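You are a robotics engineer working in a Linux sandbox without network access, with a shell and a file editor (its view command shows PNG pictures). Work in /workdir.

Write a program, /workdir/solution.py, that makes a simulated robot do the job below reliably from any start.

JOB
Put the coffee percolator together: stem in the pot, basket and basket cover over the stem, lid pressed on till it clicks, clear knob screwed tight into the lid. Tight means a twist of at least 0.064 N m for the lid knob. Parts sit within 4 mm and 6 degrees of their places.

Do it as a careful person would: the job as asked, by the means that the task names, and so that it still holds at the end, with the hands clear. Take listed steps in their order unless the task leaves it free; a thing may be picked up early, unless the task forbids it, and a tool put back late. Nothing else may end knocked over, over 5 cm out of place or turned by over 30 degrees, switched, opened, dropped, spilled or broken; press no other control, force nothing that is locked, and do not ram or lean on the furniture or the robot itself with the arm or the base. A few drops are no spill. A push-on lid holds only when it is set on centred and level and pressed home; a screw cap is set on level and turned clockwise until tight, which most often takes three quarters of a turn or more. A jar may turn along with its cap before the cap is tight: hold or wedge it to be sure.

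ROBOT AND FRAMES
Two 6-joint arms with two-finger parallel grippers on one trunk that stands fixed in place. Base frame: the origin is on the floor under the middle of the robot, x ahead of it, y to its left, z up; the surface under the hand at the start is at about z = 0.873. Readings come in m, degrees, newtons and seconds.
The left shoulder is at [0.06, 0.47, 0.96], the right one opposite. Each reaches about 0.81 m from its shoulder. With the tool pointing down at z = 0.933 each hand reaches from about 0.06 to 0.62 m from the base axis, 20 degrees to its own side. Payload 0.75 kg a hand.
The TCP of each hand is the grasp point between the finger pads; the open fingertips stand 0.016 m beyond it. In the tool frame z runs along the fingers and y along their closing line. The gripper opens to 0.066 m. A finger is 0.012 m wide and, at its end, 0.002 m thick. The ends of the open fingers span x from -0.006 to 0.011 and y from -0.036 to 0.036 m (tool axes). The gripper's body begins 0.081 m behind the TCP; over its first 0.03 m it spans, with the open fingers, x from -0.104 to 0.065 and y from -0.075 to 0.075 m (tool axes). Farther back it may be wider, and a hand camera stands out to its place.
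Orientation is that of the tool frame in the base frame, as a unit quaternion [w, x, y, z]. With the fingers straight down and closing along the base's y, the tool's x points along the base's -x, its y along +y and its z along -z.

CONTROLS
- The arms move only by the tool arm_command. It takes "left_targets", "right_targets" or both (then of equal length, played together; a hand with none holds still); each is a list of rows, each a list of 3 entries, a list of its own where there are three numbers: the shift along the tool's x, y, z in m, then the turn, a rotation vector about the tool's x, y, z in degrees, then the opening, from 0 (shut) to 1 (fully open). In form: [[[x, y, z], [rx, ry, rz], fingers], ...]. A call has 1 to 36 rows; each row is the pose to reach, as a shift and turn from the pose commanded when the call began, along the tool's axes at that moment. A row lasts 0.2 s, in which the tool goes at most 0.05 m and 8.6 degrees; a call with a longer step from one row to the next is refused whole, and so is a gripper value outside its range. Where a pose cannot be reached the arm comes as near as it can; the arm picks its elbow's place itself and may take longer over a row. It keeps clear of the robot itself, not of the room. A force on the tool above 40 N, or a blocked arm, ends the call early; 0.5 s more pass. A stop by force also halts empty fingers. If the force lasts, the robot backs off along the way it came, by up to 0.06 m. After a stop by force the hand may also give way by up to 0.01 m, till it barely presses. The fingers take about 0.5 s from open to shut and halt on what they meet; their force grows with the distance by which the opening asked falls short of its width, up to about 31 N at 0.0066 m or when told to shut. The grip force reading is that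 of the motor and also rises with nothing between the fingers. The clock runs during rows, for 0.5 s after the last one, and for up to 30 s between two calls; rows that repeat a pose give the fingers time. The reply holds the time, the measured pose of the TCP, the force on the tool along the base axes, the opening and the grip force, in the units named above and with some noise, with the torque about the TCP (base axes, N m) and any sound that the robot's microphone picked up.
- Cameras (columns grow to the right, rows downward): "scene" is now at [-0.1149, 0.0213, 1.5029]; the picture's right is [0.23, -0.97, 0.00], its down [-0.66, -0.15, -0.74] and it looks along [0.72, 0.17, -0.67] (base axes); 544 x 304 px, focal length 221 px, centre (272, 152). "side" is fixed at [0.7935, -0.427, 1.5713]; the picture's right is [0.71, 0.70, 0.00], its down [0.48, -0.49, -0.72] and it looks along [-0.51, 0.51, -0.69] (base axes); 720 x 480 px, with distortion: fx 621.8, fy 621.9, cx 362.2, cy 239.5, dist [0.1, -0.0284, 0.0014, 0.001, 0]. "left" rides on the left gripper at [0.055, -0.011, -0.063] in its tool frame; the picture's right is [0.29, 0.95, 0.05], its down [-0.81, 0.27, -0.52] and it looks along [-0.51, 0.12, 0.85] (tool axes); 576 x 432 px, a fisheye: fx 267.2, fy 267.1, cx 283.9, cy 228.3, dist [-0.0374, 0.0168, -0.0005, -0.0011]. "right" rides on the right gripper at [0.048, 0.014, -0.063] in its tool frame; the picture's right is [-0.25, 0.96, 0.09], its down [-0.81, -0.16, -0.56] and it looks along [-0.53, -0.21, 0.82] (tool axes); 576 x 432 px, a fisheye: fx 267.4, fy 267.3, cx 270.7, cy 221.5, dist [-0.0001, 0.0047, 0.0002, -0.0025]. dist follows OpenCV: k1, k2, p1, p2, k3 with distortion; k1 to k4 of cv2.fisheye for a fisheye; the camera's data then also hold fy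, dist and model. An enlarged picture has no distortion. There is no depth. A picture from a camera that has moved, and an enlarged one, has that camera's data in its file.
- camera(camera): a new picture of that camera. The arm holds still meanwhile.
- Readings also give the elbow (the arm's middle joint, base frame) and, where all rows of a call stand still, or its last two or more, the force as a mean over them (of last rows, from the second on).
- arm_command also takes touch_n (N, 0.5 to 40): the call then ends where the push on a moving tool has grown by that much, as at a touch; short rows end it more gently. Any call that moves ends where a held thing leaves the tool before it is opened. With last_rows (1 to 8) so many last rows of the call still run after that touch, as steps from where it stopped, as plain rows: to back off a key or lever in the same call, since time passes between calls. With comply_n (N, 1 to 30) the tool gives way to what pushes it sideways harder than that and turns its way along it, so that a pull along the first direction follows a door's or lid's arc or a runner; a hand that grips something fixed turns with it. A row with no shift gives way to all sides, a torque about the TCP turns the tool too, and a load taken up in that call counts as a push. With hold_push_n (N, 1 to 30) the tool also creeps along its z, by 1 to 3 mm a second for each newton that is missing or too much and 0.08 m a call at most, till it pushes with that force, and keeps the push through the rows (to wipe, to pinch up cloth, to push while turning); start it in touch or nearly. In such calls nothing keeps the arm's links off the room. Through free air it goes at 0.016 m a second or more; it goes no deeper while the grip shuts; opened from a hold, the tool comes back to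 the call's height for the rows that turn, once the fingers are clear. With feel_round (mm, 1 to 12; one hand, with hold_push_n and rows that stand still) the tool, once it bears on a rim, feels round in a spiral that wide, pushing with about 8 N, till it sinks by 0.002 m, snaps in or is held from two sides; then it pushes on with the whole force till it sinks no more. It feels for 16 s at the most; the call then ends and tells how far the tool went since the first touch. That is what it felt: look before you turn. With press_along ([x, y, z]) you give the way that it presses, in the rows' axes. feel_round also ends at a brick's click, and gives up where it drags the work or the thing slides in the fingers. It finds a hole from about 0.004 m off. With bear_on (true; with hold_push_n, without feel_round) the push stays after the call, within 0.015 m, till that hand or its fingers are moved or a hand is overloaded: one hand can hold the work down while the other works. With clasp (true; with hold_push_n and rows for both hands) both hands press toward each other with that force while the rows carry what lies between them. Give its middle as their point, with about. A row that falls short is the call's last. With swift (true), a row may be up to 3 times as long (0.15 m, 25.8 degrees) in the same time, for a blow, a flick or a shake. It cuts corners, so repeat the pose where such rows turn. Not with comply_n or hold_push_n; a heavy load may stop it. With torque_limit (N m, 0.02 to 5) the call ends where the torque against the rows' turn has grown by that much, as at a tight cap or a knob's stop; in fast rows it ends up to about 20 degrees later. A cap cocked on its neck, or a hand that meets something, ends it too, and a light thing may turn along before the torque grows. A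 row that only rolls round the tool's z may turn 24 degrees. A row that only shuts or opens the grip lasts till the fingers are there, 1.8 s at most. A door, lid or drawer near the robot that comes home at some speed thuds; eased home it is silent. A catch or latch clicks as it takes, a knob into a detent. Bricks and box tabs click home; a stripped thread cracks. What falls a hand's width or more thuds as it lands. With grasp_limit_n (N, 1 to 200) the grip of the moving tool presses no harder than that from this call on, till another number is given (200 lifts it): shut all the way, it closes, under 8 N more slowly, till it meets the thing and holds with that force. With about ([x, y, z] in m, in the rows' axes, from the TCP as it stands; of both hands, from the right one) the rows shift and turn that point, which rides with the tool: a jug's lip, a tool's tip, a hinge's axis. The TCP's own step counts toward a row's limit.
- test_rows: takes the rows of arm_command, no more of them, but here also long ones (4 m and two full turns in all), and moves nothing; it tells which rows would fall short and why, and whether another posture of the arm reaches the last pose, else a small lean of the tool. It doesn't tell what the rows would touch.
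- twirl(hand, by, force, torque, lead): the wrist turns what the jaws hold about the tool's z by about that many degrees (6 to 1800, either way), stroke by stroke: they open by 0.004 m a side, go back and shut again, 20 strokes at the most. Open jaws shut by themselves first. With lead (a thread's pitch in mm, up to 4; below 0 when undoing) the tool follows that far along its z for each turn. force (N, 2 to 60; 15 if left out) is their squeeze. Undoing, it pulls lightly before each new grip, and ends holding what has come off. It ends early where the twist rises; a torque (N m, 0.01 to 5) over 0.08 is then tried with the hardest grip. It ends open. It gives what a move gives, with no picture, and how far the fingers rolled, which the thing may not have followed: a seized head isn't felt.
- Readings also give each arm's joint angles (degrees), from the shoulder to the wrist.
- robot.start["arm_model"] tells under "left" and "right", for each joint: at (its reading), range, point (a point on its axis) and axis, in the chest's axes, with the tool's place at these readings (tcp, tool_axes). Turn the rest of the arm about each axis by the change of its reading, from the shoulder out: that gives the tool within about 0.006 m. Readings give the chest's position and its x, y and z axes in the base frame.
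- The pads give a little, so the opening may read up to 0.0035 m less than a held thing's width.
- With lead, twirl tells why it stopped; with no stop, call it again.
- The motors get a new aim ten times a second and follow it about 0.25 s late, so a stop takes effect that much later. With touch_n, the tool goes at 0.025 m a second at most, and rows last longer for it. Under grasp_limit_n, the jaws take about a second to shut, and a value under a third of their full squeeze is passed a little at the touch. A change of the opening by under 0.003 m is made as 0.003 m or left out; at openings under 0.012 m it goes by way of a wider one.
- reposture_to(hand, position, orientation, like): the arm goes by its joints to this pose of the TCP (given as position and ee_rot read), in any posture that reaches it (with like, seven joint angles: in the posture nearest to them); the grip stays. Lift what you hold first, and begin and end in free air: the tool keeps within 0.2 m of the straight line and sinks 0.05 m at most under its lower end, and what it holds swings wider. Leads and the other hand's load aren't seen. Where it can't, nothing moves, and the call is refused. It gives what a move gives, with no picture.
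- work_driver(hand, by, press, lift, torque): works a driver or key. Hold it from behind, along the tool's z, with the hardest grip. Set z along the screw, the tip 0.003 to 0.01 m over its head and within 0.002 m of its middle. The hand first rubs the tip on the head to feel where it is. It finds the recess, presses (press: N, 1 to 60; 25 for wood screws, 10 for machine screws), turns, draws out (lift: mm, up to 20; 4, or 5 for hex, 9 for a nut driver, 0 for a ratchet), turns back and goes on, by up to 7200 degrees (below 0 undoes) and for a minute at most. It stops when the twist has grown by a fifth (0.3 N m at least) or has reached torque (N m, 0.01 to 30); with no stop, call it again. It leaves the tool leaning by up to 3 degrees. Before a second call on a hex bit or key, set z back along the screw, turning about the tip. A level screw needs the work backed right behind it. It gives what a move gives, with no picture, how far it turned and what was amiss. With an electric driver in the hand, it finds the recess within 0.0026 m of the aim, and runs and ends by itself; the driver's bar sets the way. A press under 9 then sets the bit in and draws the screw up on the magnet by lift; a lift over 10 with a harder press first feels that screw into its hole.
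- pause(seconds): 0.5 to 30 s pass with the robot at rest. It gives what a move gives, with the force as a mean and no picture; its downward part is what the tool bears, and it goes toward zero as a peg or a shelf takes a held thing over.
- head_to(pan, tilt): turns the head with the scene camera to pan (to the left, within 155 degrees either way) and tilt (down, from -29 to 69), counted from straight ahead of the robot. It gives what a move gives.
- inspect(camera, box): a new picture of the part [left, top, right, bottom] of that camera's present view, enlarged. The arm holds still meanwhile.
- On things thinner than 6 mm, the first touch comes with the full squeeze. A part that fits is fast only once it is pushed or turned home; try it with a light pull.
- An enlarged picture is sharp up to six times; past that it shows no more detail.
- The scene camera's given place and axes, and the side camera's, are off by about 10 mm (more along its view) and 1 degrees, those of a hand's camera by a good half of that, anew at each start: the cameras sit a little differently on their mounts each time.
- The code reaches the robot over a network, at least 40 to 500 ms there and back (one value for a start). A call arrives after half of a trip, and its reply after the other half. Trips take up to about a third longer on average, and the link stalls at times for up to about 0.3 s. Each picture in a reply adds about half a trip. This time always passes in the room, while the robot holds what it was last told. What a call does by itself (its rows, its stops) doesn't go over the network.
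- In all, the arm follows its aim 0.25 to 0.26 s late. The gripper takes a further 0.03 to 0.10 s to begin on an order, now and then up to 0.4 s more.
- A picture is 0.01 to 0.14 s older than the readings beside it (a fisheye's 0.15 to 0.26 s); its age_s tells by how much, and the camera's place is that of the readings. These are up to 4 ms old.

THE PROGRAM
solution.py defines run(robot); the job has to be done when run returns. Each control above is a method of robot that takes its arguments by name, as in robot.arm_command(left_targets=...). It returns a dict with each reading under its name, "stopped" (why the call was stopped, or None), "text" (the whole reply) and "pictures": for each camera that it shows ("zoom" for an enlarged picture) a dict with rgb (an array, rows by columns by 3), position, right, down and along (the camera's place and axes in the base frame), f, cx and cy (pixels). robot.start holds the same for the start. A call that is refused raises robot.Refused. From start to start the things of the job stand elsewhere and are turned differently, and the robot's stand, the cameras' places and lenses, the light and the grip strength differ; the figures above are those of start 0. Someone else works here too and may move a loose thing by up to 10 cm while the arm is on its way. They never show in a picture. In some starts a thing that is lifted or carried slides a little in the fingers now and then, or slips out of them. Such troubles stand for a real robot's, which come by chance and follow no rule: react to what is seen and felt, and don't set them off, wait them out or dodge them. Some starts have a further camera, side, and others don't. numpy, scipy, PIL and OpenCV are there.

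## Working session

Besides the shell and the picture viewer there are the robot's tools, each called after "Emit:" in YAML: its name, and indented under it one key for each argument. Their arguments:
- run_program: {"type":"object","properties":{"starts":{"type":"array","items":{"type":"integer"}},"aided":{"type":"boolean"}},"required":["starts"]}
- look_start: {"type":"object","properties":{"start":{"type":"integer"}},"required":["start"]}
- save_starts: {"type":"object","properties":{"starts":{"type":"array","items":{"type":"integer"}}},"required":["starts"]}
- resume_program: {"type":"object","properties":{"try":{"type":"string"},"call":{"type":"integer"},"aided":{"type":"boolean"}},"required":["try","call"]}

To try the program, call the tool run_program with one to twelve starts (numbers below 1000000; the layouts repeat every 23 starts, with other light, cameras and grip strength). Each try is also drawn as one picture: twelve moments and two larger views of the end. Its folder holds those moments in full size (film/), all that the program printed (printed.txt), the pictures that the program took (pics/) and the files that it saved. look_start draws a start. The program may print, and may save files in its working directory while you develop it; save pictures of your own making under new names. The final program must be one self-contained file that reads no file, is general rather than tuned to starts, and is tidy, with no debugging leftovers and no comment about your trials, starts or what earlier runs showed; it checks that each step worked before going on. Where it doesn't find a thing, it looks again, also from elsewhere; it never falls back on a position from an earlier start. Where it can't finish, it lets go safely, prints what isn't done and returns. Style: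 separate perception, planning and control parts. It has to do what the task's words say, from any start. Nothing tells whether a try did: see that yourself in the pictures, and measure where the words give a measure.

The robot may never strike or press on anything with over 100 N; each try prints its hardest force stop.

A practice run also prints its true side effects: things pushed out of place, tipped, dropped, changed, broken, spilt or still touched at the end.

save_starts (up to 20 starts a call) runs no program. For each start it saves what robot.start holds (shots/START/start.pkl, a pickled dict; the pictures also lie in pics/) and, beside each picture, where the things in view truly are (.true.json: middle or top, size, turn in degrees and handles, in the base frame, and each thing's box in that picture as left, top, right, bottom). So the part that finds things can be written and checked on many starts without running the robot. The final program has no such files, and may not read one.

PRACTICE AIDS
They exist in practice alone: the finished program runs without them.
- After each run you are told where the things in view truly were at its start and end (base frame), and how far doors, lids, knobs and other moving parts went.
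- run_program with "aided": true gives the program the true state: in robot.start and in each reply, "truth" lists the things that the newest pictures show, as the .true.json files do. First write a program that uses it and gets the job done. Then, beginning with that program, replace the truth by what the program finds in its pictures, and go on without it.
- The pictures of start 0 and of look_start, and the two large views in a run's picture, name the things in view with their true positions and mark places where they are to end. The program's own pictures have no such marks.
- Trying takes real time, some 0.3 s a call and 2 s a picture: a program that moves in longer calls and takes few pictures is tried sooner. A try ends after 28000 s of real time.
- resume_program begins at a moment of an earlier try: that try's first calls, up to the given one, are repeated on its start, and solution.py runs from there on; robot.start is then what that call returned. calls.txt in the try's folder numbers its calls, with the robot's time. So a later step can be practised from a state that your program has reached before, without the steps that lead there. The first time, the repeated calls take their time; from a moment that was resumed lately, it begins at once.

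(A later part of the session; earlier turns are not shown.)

```bash
cd /workdir && cat src/k_hand.py src/l_skills.py
```

```text
# ---------------------------------------------------------------------------
# Control: going places and looking
# ---------------------------------------------------------------------------

class Scout:
    """An arm with its camera: goes places and looks at parts."""

    def __init__(self, robot, world, arm):
        self.world, self.arm, self.calibration = world, arm, world.calibration
        self.camera = Camera(robot, arm.side, world.calibration, arm)
        self.planner = Planner(world, arm)
        self.rest = self.planner.rest
        self.load, self.held, self.calibrated = None, None, False

    def go(self, goals):
        """Goes to the first of the goals that there is a clear way to; tells whether there was one."""
        arm = self.arm
        pilot = self.planner.pilot(max(arm.gap, arm.opening), self.held)
        route = next(filter(None, (pilot.route(arm.tool, goal) for goal in goals)), None)
        if route:
            arm.follow([arm.joints_for(pose) for pose in route], 0.02 if self.held else 0.035)
        return bool(route)

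    def travel(self, *goals):
        if not self.go(goals):
            raise Trouble(f"the {self.arm.side} arm has no clear way")

    def parked(self):
        return norm(self.arm.tool.p - self.rest.p) < 0.04

    def park(self):
        if not self.parked():
            turned = [Pose(self.rest.p, turn(UP * angle) @ self.arm.tool.R) for angle in (0, 0.7, -0.7, 1.5, -1.5)]
            self.travel(*(turned if self.held else [self.rest]))

    def face(self, target, but, earlier=(), distances=(0.2, 0.25, 0.3)):
        """Goes to where the camera shows a point, if there is such a place; tells whether there is."""
        views = self.planner.viewpoints(self.camera.mount, target, distances, self.world.neighbours(but), earlier)
        there = not self.load and self.go(itertools.islice(views, 6))
        if there and self.arm.opening < FULL_GAP:
            self.arm.grip(FULL_GAP)
        return there

    def own_screens(self, but=None):
        """What of the hand and its load may hide a part."""
        tool = self.arm.tool
        fingers = [Block(tool.to_world(corners), 1.5 * MM) for corners in finger_corners(self.arm.gap)]
        return fingers + ([Body(self.held.shape, tool @ self.held.pose)] if self.load not in (None, but) else [])

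    def screens(self, but):
        return self.own_screens(but) + self.world.screens(but)

    def shows(self, name):
        """Whether the middle of a part is in open view."""
        eye, body = self.camera.pose, self.world.body(name)
        middle = body.at(body.shape.pivot)
        return (angle_between(eye.axis, middle - eye.p) < 33 * DEG
                and not hidden(middle[None], eye.p, self.screens(name))[0])

    def sight(self, name, reach, pose=None, tilt=3 * DEG):
        """Takes a picture of where a part should be; returns it with the sighting, or with None."""
        guess = Body(self.world.shape(name), pose or self.world.poses[name])
        shot, screens = self.camera.look([guess], 0.7 * reach), self.screens(name)
        sighting = locate(shot, guess, screens, reach, tilt)
        return shot, sighting if sighting.sure() else None

    def check_place(self, name, reach=0.015):
        """Looks at a part from here, and returns how far it is from where it was believed to be."""
        world, believed = self.world, self.world.poses[name]
        sighting = self.sight(world.landmark(name)[0], reach)[1]
        if not sighting or angle_between(sighting.pose.axis, believed.axis) > 10 * DEG:
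            raise Missing(name)
        world.note(name, sighting)
        return norm(world.poses[name].p - believed.p)

    def examine(self, name, place, tilts, reach):
        """Takes a close look for a part that rests within reach of a place; returns the sighting, or None."""
        guesses = [Body(self.world.shape(name), rest.shifted(place)) for rest in self.world.rests(name, tilts)]
        shot, screens = self.camera.look(guesses, reach), self.screens(name)
        sightings = [locate(shot, guess, screens, reach, 5 * DEG) for guess in guesses]
        return max((one for one in sightings if one.sure() and one.shown > 0.35), key=Sighting.merit, default=None)

    def calibrate(self, views):
        """Calibrates camera and arm on the fingers, and on the standing parts as seen from several sides."""
        world, calibration, earlier = self.world, self.calibration, []
        for gap in (0.03, FULL_GAP):
            self.arm.grip(gap)
            self.camera.calibrate_mount()
        names = [name for name in ["pot", *world.loose()] if world.stands(world.poses[name]) and name != "knob"]
        names.sort(key=lambda name: self.planner.reach(world.poses[name].p))
        near = [name for name in names if self.planner.reach(world.poses[name].p) < 0.75] or names[:1]
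        for name in set(names) - set(calibration.marks):
            calibration.add_mark(name, world.poses[name].p, known=True)
        for first in itertools.islice(itertools.cycle(near), views):
            if not self.face(world.body(first).middle, first, earlier, (0.22, 0.28)):
                continue
            earlier.append(self.arm.q)
            for name in [first] + [name for name in names if name != first and self.shows(name)][:2]:
                doubt = self.camera.doubt(world.poses[name].p)
                shot, sighting = self.sight(name, np.clip(3.5 * doubt, 0.015, 0.05))
                if sighting and sighting.shown > 0.55 and likeness(shot, sighting, self.screens(name)) > 1:
                    calibration.add_standing(name, shot, sighting)
                    world.adopt_marks()
        calibration.marks.clear()
        self.calibrated = True
# ---------------------------------------------------------------------------
# Control: taking, setting down and fitting the parts
# ---------------------------------------------------------------------------

TIPS = np.array([0, 0, FINGERTIP])
# The twist that the wrist's own friction shows as, and the twist beyond it to which the knob is tightened (N m).
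WRIST_DRAG, TIGHT = 0.09, 0.1
# The knob is turned in steps of 20 degrees; so many make up a stroke, and half a turn.
STROKE, HALF_TURN = 16, 9


class Hand(Scout):
    """A scout that also handles the parts."""

    def take(self, name, hold, yaw, axes=np.eye(3)):
        """Comes down on a part and grips it."""
        arm, world = self.arm, self.world
        above = UP * (world.shape(name).height - world.length(GRIPS[name][0]) + 0.012)
        arm.opening = opening_for(world, name)
        self.travel(taking(hold, grip_frame(world, name, axes), yaw).shifted(above + UP * 0.012))
        for _ in range(3):
            moved = self.check_place(name)
            frame = grip_frame(world, name, axes)
            goal = taking(hold, frame, yaw)
            arm.line(goal.shifted(above), 0.008)
            if moved < 5 * MM:
                break
        arm.settle(goal.shifted(above), TIPS, 2 * MM, 4 * MM, 3)
        arm.line(goal, 0.008)
        blocked = norm(arm.miss(goal, TIPS)[:3]) > 6 * MM
        if blocked or norm(arm.settle(goal, TIPS, 1 * MM, 1.2 * MM, 4) / [3.5, 3.5, 5]) > MM:
            raise Trouble(f"the fingers do not get round the {name}")
        arm.shut()
        if not self.feels(name):
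            raise Trouble(f"the fingers have not got hold of the {name}")
        pose = frame if world.lies(name) else world.poses[name]
        self.load, self.held = name, Body(world.shape(name), arm.tool.inverse() @ pose)

    def feels(self, name):
        width = self.world.length(GRIPS[name][1])
        return max(width - 5 * MM, 1 * MM) < self.arm.gap < width + 3 * MM

    def held_pose(self):
        return self.arm.tool @ self.held.pose

    def pick(self, name, grip):
        """Takes a part and lifts it clear."""
        world = self.world
        self.take(name, *grip)
        rise = hover_height(world) - world.poses[name].p[2] if world.in_pot(name) else 0.025
        del world.poses[name]
        self.arm.line(self.arm.tool.shifted(UP * rise), 0.01)
        self.check_hold()

    def check_hold(self):
        """Looks at how the part lies in the fingers."""
        if not self.feels(self.load):
            raise Trouble(f"the {self.load} has slipped")
        sighting = (self.sight(self.load, 0.008, self.held_pose(), 5 * DEG)[1]
                    or self.sight(self.load, 0.016, self.held_pose(), 10 * DEG)[1])
        if sighting:
            self.held.pose = self.arm.tool.inverse() @ sighting.pose

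    def let_go(self, rise=0.04):
        """Opens the fingers and draws them up off the part."""
        arm, name, pose = self.arm, self.load, self.held_pose()
        self.world.put(name, self.world.standing(pose.p) if self.world.stands(pose) else pose)
        self.load = self.held = None
        arm.grip(opening_for(self.world, name) - 0.007)
        self.lift(rise)

    def lift(self, rise):
        self.arm.line(self.arm.chain.raised(self.arm.tool, self.arm.tool.p[2] + rise), 0.01)

    def back_off(self):
        """Opens the empty fingers a little, and draws them up from whatever they are near."""
        if not self.parked():
            self.arm.grip(max(self.arm.opening, self.arm.gap + 0.012))
            self.lift(0.04)

    def set_down(self, spot):
        """Stands the held part on the counter."""
        arm, name = self.arm, self.load
        costs = self.planner.standing_costs(name, self.held, Pose(spot))
        if costs.min() == np.inf:
            raise Trouble(f"there is no way to set the {name} down")
        yaw = YAWS[costs.argmin()]
        self.travel(carrying(self.held, spot + UP * 0.025, yaw))
        self.check_hold()
        arm.line(carrying(self.held, spot - UP * 2 * MM, yaw), 0.006, free=False)
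        self.let_go()
        self.check_place(name)

    def draw_pot(self, spot):
        """Takes the pot by its rim, and draws it over the counter with most of its weight borne."""
        grip = self.planner.rim_grip(spot)[1]
        if not grip:
            raise Trouble("there is no way to take the pot")
        self.take("pot", *grip)
        arm, start = self.arm, self.arm.tool
        shift = (spot - self.world.poses["pot"].p) * [1, 1, 0]
        for step, pace in ((UP * 0.01, 0.004), (UP * 0.01 + shift, 0.01), (shift, 0.004)):
            arm.line(start.shifted(step), pace, free=False)
        self.let_go()
        self.check_place("pot", 0.02)

    def aim_for(self, name, yaw):
        """Looks past the held part at what it goes into or over; returns the middle of that one's top."""
        world, mate = self.world, MATES[name]
        for _ in range(3):
            hover = carrying(self.held, np.r_[world.body(mate).top[:2], hover_height(world)], yaw)
            marks = np.vstack([world.body(part).crown() for part in ("pot", mate)])
            self.travel(*itertools.islice(self.planner.asides(self.camera.mount, self.held, hover, marks), 4))
            if self.check_place("pot") < 8 * MM:
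                break
        top = world.body(mate).top
        sighting = mate != "pot" and self.sight(mate, 5 * MM, tilt=1 * DEG)[1]
        return point_at_height(sighting, sighting.shape.height, top[2]) if sighting else top

    def set_in(self, name):
        """Brings the held part down to its seat; the fingers stay shut."""
        arm, world = self.arm, self.world
        cost, yaw, drop = self.planner.fitting(name, self.held)
        if cost == np.inf:
            raise Trouble(f"the {name} cannot be brought to the pot as it is held")
        top = self.aim_for(name, yaw)
        hover = np.r_[top[:2], hover_height(world)]
        depth = top[2] - world.seat(name).p[2] - drop
        self.check_hold()
        for aside in [0 * UP] + [1.5 * MM * heading(angle) for angle in YAWS[::9]]:
            arm.line(carrying(self.held, hover + aside, yaw), 0.01)
            if not self.held.shape.clear:
                self.check_hold()
            if self.lower(carrying(self.held, top + aside, yaw), depth):
                return
        arm.line(carrying(self.held, hover, yaw), 0.01)
        raise Trouble(f"the {name} does not go down to its seat")

    def lower(self, entry, depth):
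        """Lowers the held part by depth from the pose at which it enters; tells whether it went in.

        A part that hangs on a chamfer is eased toward the middle.
        """
        arm, foot = self.arm, self.held.pose.p
        if self.load == "stem":
            entry, depth = entry.shifted(-UP * (depth - 0.008)), 0.008
        for height, across in ((9 * MM, 1.0 * MM), (3.5 * MM, 0.6 * MM)):
            arm.line(entry.shifted(UP * height), 0.012 if self.load == "stem" else 0.004)
            arm.settle(entry.shifted(UP * height), foot, across, 2 * MM, 6)
        for sunk in sorted({min(depth + 2 * MM, 0.011), depth + 2 * MM}):
            goal = entry.shifted(-UP * sunk)
            arm.line(goal, 0.004 if sunk < 0.012 else 0.008, free=False)
            if -arm.miss(goal, foot)[2] > 6.5 * MM:
                return False
        for _ in range(2):
            miss = arm.miss(goal, foot)
            if -miss[2] > 3.5 * MM and norm(miss[:2]) > 0.7 * MM:
                arm.nudge(goal, foot, 0.6 * MM, 2 * MM, free=False)
        return True

    def lid_clicked(self):
        """Whether the lid has been heard to click home, and not to pop off since."""
        sounds = [sound for sound in self.arm.sounds if sound in ("snap", "click", "pop")]
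        return bool(sounds) and sounds[-1] != "pop"

    def press_home(self):
        """Pushes down what the fingers hold, ever harder, till the lid clicks."""
        arm, q, point = self.arm, self.arm.q, self.arm.tool.to_world(TIPS)
        for force in (6, 12, 16, 19, 22, 25, 28, 31):
            arm.send([arm.pushing(q, point, force)] * 4)
            if self.lid_clicked():
                break
        self.ease_off(force)

    def ease_off(self, force):
        arm = self.arm
        arm.send([arm.pushing(arm.q, arm.tool.to_world(TIPS), share * force) for share in (0.6, 0.3, 0, 0)])
        arm.unsure[:] = True

    def seated(self, name):
        """Looks at a part that has been set in, notes where it is, and tells whether it sits right."""
        world = self.world
        self.check_place("pot")
        seat, shape = world.seat(name), world.shape(name)
        sighting = self.sight(name, 0.008, seat)[1]
        if not sighting:
            raise Missing(name)
        off = point_at_height(sighting, shape.height, seat.p[2] + shape.height) - UP * shape.height - seat.p
        high = sighting.at(shape.pivot)[2] - seat.p[2] - shape.pivot
        right = (norm(off[:2]) < 4 * MM and angle_between(sighting.pose.axis, UP) < 5 * DEG
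                 and (abs(high) < 3.5 * MM or name == "stem"))
        world.put(name, seat.shifted(off * [1, 1, 0]) if right else sighting.pose)
        return right

    def grip_knob(self):
        """Shuts the fingers on the knob in the lid, with the wrist wound back all the way."""
        arm, world = self.arm, self.world
        arm.opening = opening_for(world, "knob")
        if norm(arm.tool.p - self.planner.over_lid(0.005).p) > 0.01:
            self.travel(self.planner.over_lid(0.035), self.planner.over_lid(0.028))
        else:
            arm.follow([arm.joints_for(self.planner.over_lid(0.007))])
        self.check_place("pot", 0.01)
        goal = self.planner.over_lid(0.005)
        arm.line(goal, 0.008)
        arm.settle(goal, TIPS, 0.7 * MM, 1.5 * MM, 5)
        arm.shut()
        return self.feels("knob")

    def turn_knob(self, twists, force):
        """One clockwise stroke of the wrist on the gripped knob, pushing down; tells whether it came tight.

        A knob that is tight before half a turn sits cocked, and is turned back.
        """
        arm, roll = self.arm, np.eye(6)[5] * self.arm.chain.mirror
        aim, tight = arm.pushing(arm.q, arm.tool.to_world(TIPS), force), False
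        arm.send([aim] * 3)
        for angle in np.arange(1, STROKE + 1) * 20 * DEG:
            arm.send([aim + roll * (angle - back) for back in (10 * DEG, 0, 0)])
            twists.append(arm.twist())
            if tight := min(twists[-2:]) > np.percentile(twists + [WRIST_DRAG] * 6, 40) + TIGHT:
                break
        if tight and len(twists) < HALF_TURN:
            arm.send([aim + roll * back for back in np.arange(angle, 0, -10 * DEG)])
        self.ease_off(force)
        if not self.lid_clicked():
            self.press_home()
        arm.grip(opening_for(self.world, "knob"))
        return tight

    def take_off_knob(self):
        """Lifts the knob between the fingers off the lid, unless the lid comes along; tells whether it did."""
        arm, world = self.arm, self.world
        arm.shut()
        start = arm.tool
        self.lift(0.04)
        if not self.sight("lid", 0.008)[1]:
            arm.line(start, 0.006, free=False)
            arm.grip(opening_for(world, "knob"))
            return False
        self.load = world.fitted.pop()
        self.held = Body(world.shape("knob"), start.inverse() @ world.poses.pop("knob"))
        return True

    def give_up_load(self):
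        """Lowers what is held till it rests on something, and lets it go."""
        arm = self.arm
        while (height := self.held_pose().p[2] - self.world.counter) > 1 * MM:
            goal = arm.tool.shifted(-UP * min(height + 2 * MM, 0.012))
            arm.line(goal, 0.006, free=False)
            if arm.tool.p[2] > goal.p[2] + 0.6 * min(height + 2 * MM, 0.012):
                break
        self.let_go()
```

```bash
cd /workdir && cat src/f_eyes.py src/f_world.py src/d_calibration.py
```

```text
# ---------------------------------------------------------------------------
# Perception: taking pictures
# ---------------------------------------------------------------------------

class Shot(View):
    """A view together with the readings at which it was taken."""

    def __init__(self, picture, camera, q, bracket, calibration):
        super().__init__(picture, calibration.eye(camera, q, bracket))
        self.camera, self.q, self.bracket = camera, q, bracket


def joined(first, second, axis):
    """Two adjoining pictures as one, the second brought to the brightness of the first."""
    ours, theirs = np.take(first, [-2, -1], axis).mean(axis), np.take(second, [0, 1], axis).mean(axis)
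    bright = theirs.mean(axis=1) >= 0.9 * np.median(theirs.mean(axis=1))
    gain = np.median((ours[bright] + 1) / (theirs[bright] + 1), axis=0)
    return np.concatenate([first, (second * gain).clip(0, 255).astype(np.uint8)], axis)


def reduced(picture, factor):
    """The picture with fewer pixels, on which faint edges stand out from the grain."""
    rgb = cv2.resize(picture["rgb"], None, fx=factor, fy=factor, interpolation=cv2.INTER_AREA)
    return dict(picture, rgb=rgb, **{key: picture[key] * factor for key in ("f", "cx", "cy")})


class Camera:
    """The scene camera, or that of an arm."""

    def __init__(self, robot, name, calibration, arm=None):
        self.robot, self.name, self.calibration, self.arm = robot, name, calibration, arm
        self.adopt(robot.start["pictures"].get(name) or self.picture())

    def picture(self):
        return self.robot.camera(camera=self.name)["pictures"][self.name]

    def adopt(self, picture):
        self.lens, self.bracket = picture, self.bracket_of(picture)
        self.size = np.array(picture["rgb"].shape[1::-1])

    def bracket_of(self, picture):
        carrier = self.arm.chain.forward(self.q) if self.arm else Pose()
        return carrier.inverse() @ camera_pose(picture)

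    @property
    def q(self):
        return self.arm.q if self.arm else None

    @property
    def mount(self):
        return self.bracket @ self.calibration.mount(self.name)

    @property
    def pose(self):
        return self.calibration.eye(self.name, self.q, self.bracket)

    def doubt(self, point):
        return self.calibration.doubt(self.name, self.q, self.pose, point)

    def pixels(self, local):
        """Where points in the camera's frame lie in its plain picture."""
        lens, local = self.lens, np.atleast_2d(local)
        if lens.get("model") == "fisheye":
            angle = np.arctan2(norm(local[:, :2]), local[:, 2])
            bent = angle * np.polyval([*lens["dist"][3::-1], 1], angle ** 2)
            flat = unit(local[:, :2]) * bent[:, None]
        else:
            flat = local[:, :2] / np.maximum(local[:, 2:], 0.01)
        return flat * [lens["f"], lens.get("fy", lens["f"])] + [lens["cx"], lens["cy"]]

    def zoom(self, box):
        return self.robot.inspect(camera=self.name, box=[int(round(b)) for b in box])["pictures"]["zoom"]

    def shot(self, picture):
        return Shot(picture, self.name, self.q, self.bracket_of(picture), self.calibration)

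    def overview(self):
        """The middle of the view, put together from four enlarged pictures."""
        middle, size = self.size // 2 + [10, 8], self.size // 4
        tiles = [self.zoom(np.r_[corner, corner + size]) for corner in middle + lattice([-1, 0], [-1, 0]) * size]
        rows = [joined(left["rgb"], right["rgb"], 1) for left, right in (tiles[:2], tiles[2:])]
        return self.shot(dict(tiles[0], rgb=joined(*rows, 0)))

    def wide(self):
        """The widest picture that is of use."""
        return self.shot(self.zoom(np.tile(self.size // 2, 2) + [-180, -196, 180, 164]))

    def look(self, bodies, margin):
        """An enlarged picture of the places of some bodies, with a margin (in m) round them."""
        local = self.pose.to_local(np.vstack([body.extent() for body in bodies]))
        pixels, pad = self.pixels(local), margin * self.lens["f"] / norm(local)[:, None]
        limit = np.minimum(self.size / 2, 185 if self.arm else np.inf)
        first, last = self.size / 2 - limit, self.size / 2 + limit
        low = np.clip((pixels - pad).min(axis=0), first, last - 40)
        high = np.clip((pixels + pad).max(axis=0), low + 40, last)
        picture = self.zoom(np.r_[low, high])
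        if bodies[0].shape.clear:
            picture = reduced(picture, np.clip(local[:, 2].mean() / picture["f"] / (0.25 * MM), 0.1, 1))
        return self.shot(picture)

    def calibrate_mount(self):
        """Finds how a hand's camera sits on its bracket, from where it sees the fingers."""
        shot = self.shot(self.zoom(self.size[[0, 1, 0, 1]] * [0.2, 0.23, 0.78, 0.97]))
        shot.pose = shot.bracket @ self.calibration.mount(self.name)
        fingers = locate(shot, Body(Fingers(self.arm.gap), Pose()), [], 16 * MM, 0.5 * DEG, 20 * MM)
        if fingers.score > 0.45:
            self.calibration.add_fingers(shot, fingers)
# ---------------------------------------------------------------------------
# Perception: what is believed about the parts
# ---------------------------------------------------------------------------

ORDER = ["stem", "basket", "cover", "lid", "knob"]
# Height of each part's foot over that of the pot when it has been set in, in mm.
SEATS = {"pot": 0.0, "stem": 3.5, "basket": 67.2, "cover": 107.3, "lid": 127.2, "knob": 157.5}
# Tilts (degrees) at which the parts that can be stood up again come to rest after a fall.
FALLEN = {"stem": [104.5], "knob": [50, 90, 128, 180]}


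class World:
    """Where the parts were last seen, and which of them are in the pot."""

    def __init__(self, calibration):
        self.calibration = calibration
        self.poses, self.fitted = {}, []
        self.handle, self.worktop = 0.0, None

    @property
    def counter(self):
        return self.calibration.counter

    def length(self, drawn):
        """A length of the drawings (mm) as it is on these parts (m)."""
        return drawn * MM * self.calibration.scale

    def shape(self, name):
        return SHAPES[name].scaled(self.calibration.scale)

    def body(self, name):
        return Body(self.shape(name), self.poses[name])

    def standing(self, place):
        return Pose([place[0], place[1], self.counter])

    def stands(self, pose):
        """Whether a part at this pose stands upright on the counter."""
        return pose.axis[2] > np.cos(10 * DEG) and abs(pose.p[2] - self.counter) < 0.02

    def lies(self, name):
        return self.poses[name].axis[2] < np.cos(14 * DEG)

    def rests(self, name, tilts):
        """Poses of a part at these tilts and all bearings, as it rests with its middle over the origin."""
        shape, poses = self.shape(name), []
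        for tilt in np.multiply(tilts, DEG):
            count = 1 + int(np.sin(tilt) * np.clip(shape.height / (4 * MM), 20, 36))
            for way in np.arange(count) * 2 * np.pi / count:
                body = Body(shape, Pose(R=leaning(way, tilt)))
                poses.append(body.pose.shifted(-np.r_[body.middle[:2], body.bottom()]))
        return poses

    def seat(self, name):
        return self.poses["pot"].shifted(UP * self.length(SEATS[name]))

    def assembly(self):
        return ["pot", *self.fitted]

    def landmark(self, name):
        """The part by which to find that one, and how high it sits: a lid hides most of its pot."""
        return ("lid", self.length(SEATS["lid"])) if name == "pot" and "lid" in self.fitted else (name, 0.0)

    def loose(self):
        return [name for name in self.poses if name not in self.assembly()]

    def footprint(self, name):
        """Discs (x, y, radius) that cover a part as seen from above."""
        body = self.body(name)
        return np.array([(*body.at(z)[:2], r) for r, z in body.shape.profile])

    def room_round(self, name, points):
        """How far points lie from a part, as seen from above."""
        discs = self.footprint(name)
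        return (norm(points[..., None, :2] - discs[:, :2]) - discs[:, 2]).min(axis=-1)

    def crowding(self, name):
        """The loose parts that may keep a hand from that one, the nearest first."""
        gaps = {other: self.room_round(name, self.body(other).middle) - self.shape(other).radius
                for other in self.loose() if other != name}
        return sorted((other for other in gaps if gaps[other] < 0.07), key=gaps.get)

    def screens(self, but=None):
        """What may hide a part."""
        screens = [self.body(name) for name in self.poses if name != but]
        return screens + handle_and_spout(self.body("pot"), self.handle)

    def neighbours(self, name):
        """What may hide a part that has been moved."""
        return list(map(self.body, self.loose())) if name == "pot" else self.screens(name)

    def put(self, name, pose):
        """Notes where a part is; what is in the pot goes along with it."""
        if name == "pot":
            for inside in self.fitted:
                self.poses[inside] = self.poses[inside].shifted(pose.p - self.poses["pot"].p)
        self.poses[name] = pose

    def note(self, name, sighting):
        """Takes in a sighting of a part's landmark."""
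        height = self.landmark(name)[1]
        self.put(name, resting_pose(sighting, self.counter + height).shifted(-UP * height))

    def adopt_marks(self):
        """Takes over the places of the parts that the calibration has been done on."""
        for name, mark in self.calibration.marks.items():
            self.put(name, self.standing(self.calibration.state[mark:mark + 2]))

    def foreseen(self, spots, due):
        """The world as it will be with some parts at other spots, when that part is due."""
        later = copy.copy(self)
        later.poses = {**self.poses, **{name: Pose(spot) for name, spot in spots.items()}}
        later.fitted = ORDER[:ORDER.index(due)]
        later.poses.update({name: later.seat(name) for name in later.fitted})
        return later

    def in_pot(self, name):
        """Whether a part is in or on the pot, fitted or not."""
        return name in self.poses and norm((self.body(name).middle - self.poses["pot"].p)[:2]) < 0.05


def point_at_height(sighting, mark, height):
    """The point at mark on a sighted part's axis, its depth weighed against the height it should have."""
    point = sighting.at(mark)
    ray = unit(point - sighting.eye.p)
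    vagueness = ray @ np.linalg.inv(sighting.weight[:5, :5] + np.eye(5))[:3, :3] @ ray
    vagueness += (norm(point - sighting.eye.p) * 0.25 * MM / sighting.shape.radius) ** 2
    return point + ray * ray[2] * (height - point[2]) * vagueness / (vagueness * ray[2] ** 2 + (1 * MM) ** 2)


def resting_pose(sighting, level):
    """The pose that a sighting speaks for, given that a part near that level rests on it."""
    shape, pose = sighting.shape, sighting.pose
    mark = shape.pivot if shape.height < 0.14 * shape.scale else 0.1
    if abs(sighting.bottom() - level) > 0.04:
        return pose
    if pose.axis[2] > np.cos(10 * DEG):
        return Pose(point_at_height(sighting, mark, level + mark) - UP * mark)
    height = level + sighting.at(mark)[2] - sighting.bottom()
    return pose.shifted(point_at_height(sighting, mark, height) - sighting.at(mark))
# ---------------------------------------------------------------------------
# Perception: calibrating arms and cameras on the parts that stand on the counter
# ---------------------------------------------------------------------------

class Calibration:
    """Joint offsets, camera mount errors, the parts' scale and the counter's height."""

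    OFFSETS = {"left": slice(0, 6), "right": slice(6, 12)}
    MOUNTS = {"left": slice(12, 18), "right": slice(18, 24), "scene": slice(24, 30)}
    SCALE, COUNTER, SIZE = 30, 31, 32
    SPREAD = np.r_[np.tile([0.8, 0.5, 0.5, 2.0, 1.5, 2.5], 2) * DEG,
                   np.tile([5 * MM, 5 * MM, 9 * MM, 0.4 * DEG, 0.4 * DEG, 0.4 * DEG], 2),
                   8 * MM, 8 * MM, 18 * MM, 0.8 * DEG, 0.8 * DEG, 0.8 * DEG, 0.04, 15 * MM]
    FLOOR = np.diag(np.r_[[0.3 * MM] * 3, [0.3 * DEG] * 2] ** 2)

    def __init__(self, chains, counter):
        self.chains = chains
        self.prior = np.r_[np.zeros(self.SCALE), 1.0, counter]
        self.state = self.prior.copy()
        self.covariance = np.diag(self.SPREAD ** 2)
        self.sightings, self.mount_fits, self.anchors, self.marks = [], [], [], {}

    @property
    def scale(self):
        return self.state[self.SCALE]

    @property
    def counter(self):
        return self.state[self.COUNTER]

    def offsets(self, side):
        return self.state[self.OFFSETS[side]]

    def mount(self, camera):
        return Pose().nudged(self.state[self.MOUNTS[camera]])

    def tool(self, side, q):
        return self.chains[side].forward(q + self.offsets(side))

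    def eye(self, camera, q, bracket):
        """True pose of a camera whose read pose is bracket (in the tool frame for a hand's)."""
        carrier = self.tool(camera, q) if camera in self.chains else Pose()
        return carrier @ bracket @ self.mount(camera)

    def sensitivity(self, camera, q, eye, point):
        """How the place and tilt of a thing seen at that point change with the state."""
        J = np.zeros((6, len(self.state)))
        if camera in self.chains:
            J[:, self.OFFSETS[camera]] = self.chains[camera].jacobian(q + self.offsets(camera), point)
        J[:, self.MOUNTS[camera]] = np.block([[eye.R, np.cross(eye.R.T, point - eye.p).T],
                                              [np.zeros((3, 3)), eye.R]])
        J[:3, self.SCALE] = (point - eye.p) / self.scale
        return J[:5]

    def doubt(self, camera, q, eye, point):
        """Standard deviation of where that camera would see the point."""
        J = self.sensitivity(camera, q, eye, point)[:3, :self.SIZE]
        return np.sqrt(np.linalg.eigvalsh(J @ self.covariance @ J.T)[-1])

    def add_fingers(self, shot, fingers):
        """Takes in a fit of the fingers, made in the tool frame."""
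        error = Pose().step_to(shot.bracket.inverse() @ fingers.pose.inverse() @ fingers.eye)
        R = fingers.eye.R
        J = np.block([[R, np.cross(R.T, fingers.pose.p - fingers.eye.p).T], [np.zeros((3, 3)), R]])
        floor = np.diag(np.r_[[0.3 * MM] * 3, [0.3 * DEG] * 3] ** 2)
        weight = np.linalg.inv(np.linalg.inv(fingers.weight + np.eye(6)) + floor)
        self.mount_fits.append((shot.camera, error, J.T @ weight @ J))
        self.solve()

    def add_mark(self, name, place, known=False):
        """Makes a part's place one of the unknowns; a known place ties a new camera to the earlier ones."""
        self.marks[name] = len(self.state)
        self.state = np.r_[self.state, place[:2]]
        if known:
            self.anchors.append((slice(self.marks[name], len(self.state)), place[:2]))

    def add_standing(self, name, shot, sighting):
        """Takes in a sighting of a marked part that stands upright on the counter."""
        seen = sighting.eye.inverse() @ sighting.pose
        seen.p /= sighting.shape.scale
        spread = np.linalg.inv(sighting.weight[:5, :5] + np.eye(5)) + self.FLOOR
        self.sightings.append((shot.camera, shot.q, shot.bracket, seen, np.linalg.inv(spread),
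                               self.marks[name]))
        self.solve()

    def solve(self):
        for softness in (3000.0, 100.0, 15.0, 15.0):
            H = np.diag(np.r_[self.SPREAD ** -2, np.ones(len(self.state) - self.SIZE)])
            g = np.zeros(len(self.state))
            g[:self.SIZE] = (self.prior - self.state[:self.SIZE]) / self.SPREAD ** 2
            for camera, error, weight in self.mount_fits:
                part = self.MOUNTS[camera]
                H[part, part] += weight
                g[part] += weight @ (error - self.state[part])
            for part, place in self.anchors:
                error = self.state[part] - place
                trust = 1 / ((1.5 * MM) ** 2 + error @ error / softness)
                H[part, part] += trust * np.eye(2)
                g[part] -= trust * error
            for camera, q, bracket, seen, weight, mark in self.sightings:
                eye = self.eye(camera, q, bracket)
                pose = eye @ Pose(seen.p * self.scale, seen.R)
                place = [mark, mark + 1, self.COUNTER]
                error = np.r_[pose.p - self.state[place], np.cross(UP, pose.axis)[:2]]
                J = self.sensitivity(camera, q, eye, pose.p)
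                J[[0, 1, 2], place] = -1
                trust = weight / (1 + error @ weight @ error / softness)
                H += J.T @ trust @ J
                g -= J.T @ trust @ error
            covariance = np.linalg.inv(H)
            self.state = self.state + covariance @ g
        self.covariance = covariance[:self.SIZE, :self.SIZE]
```

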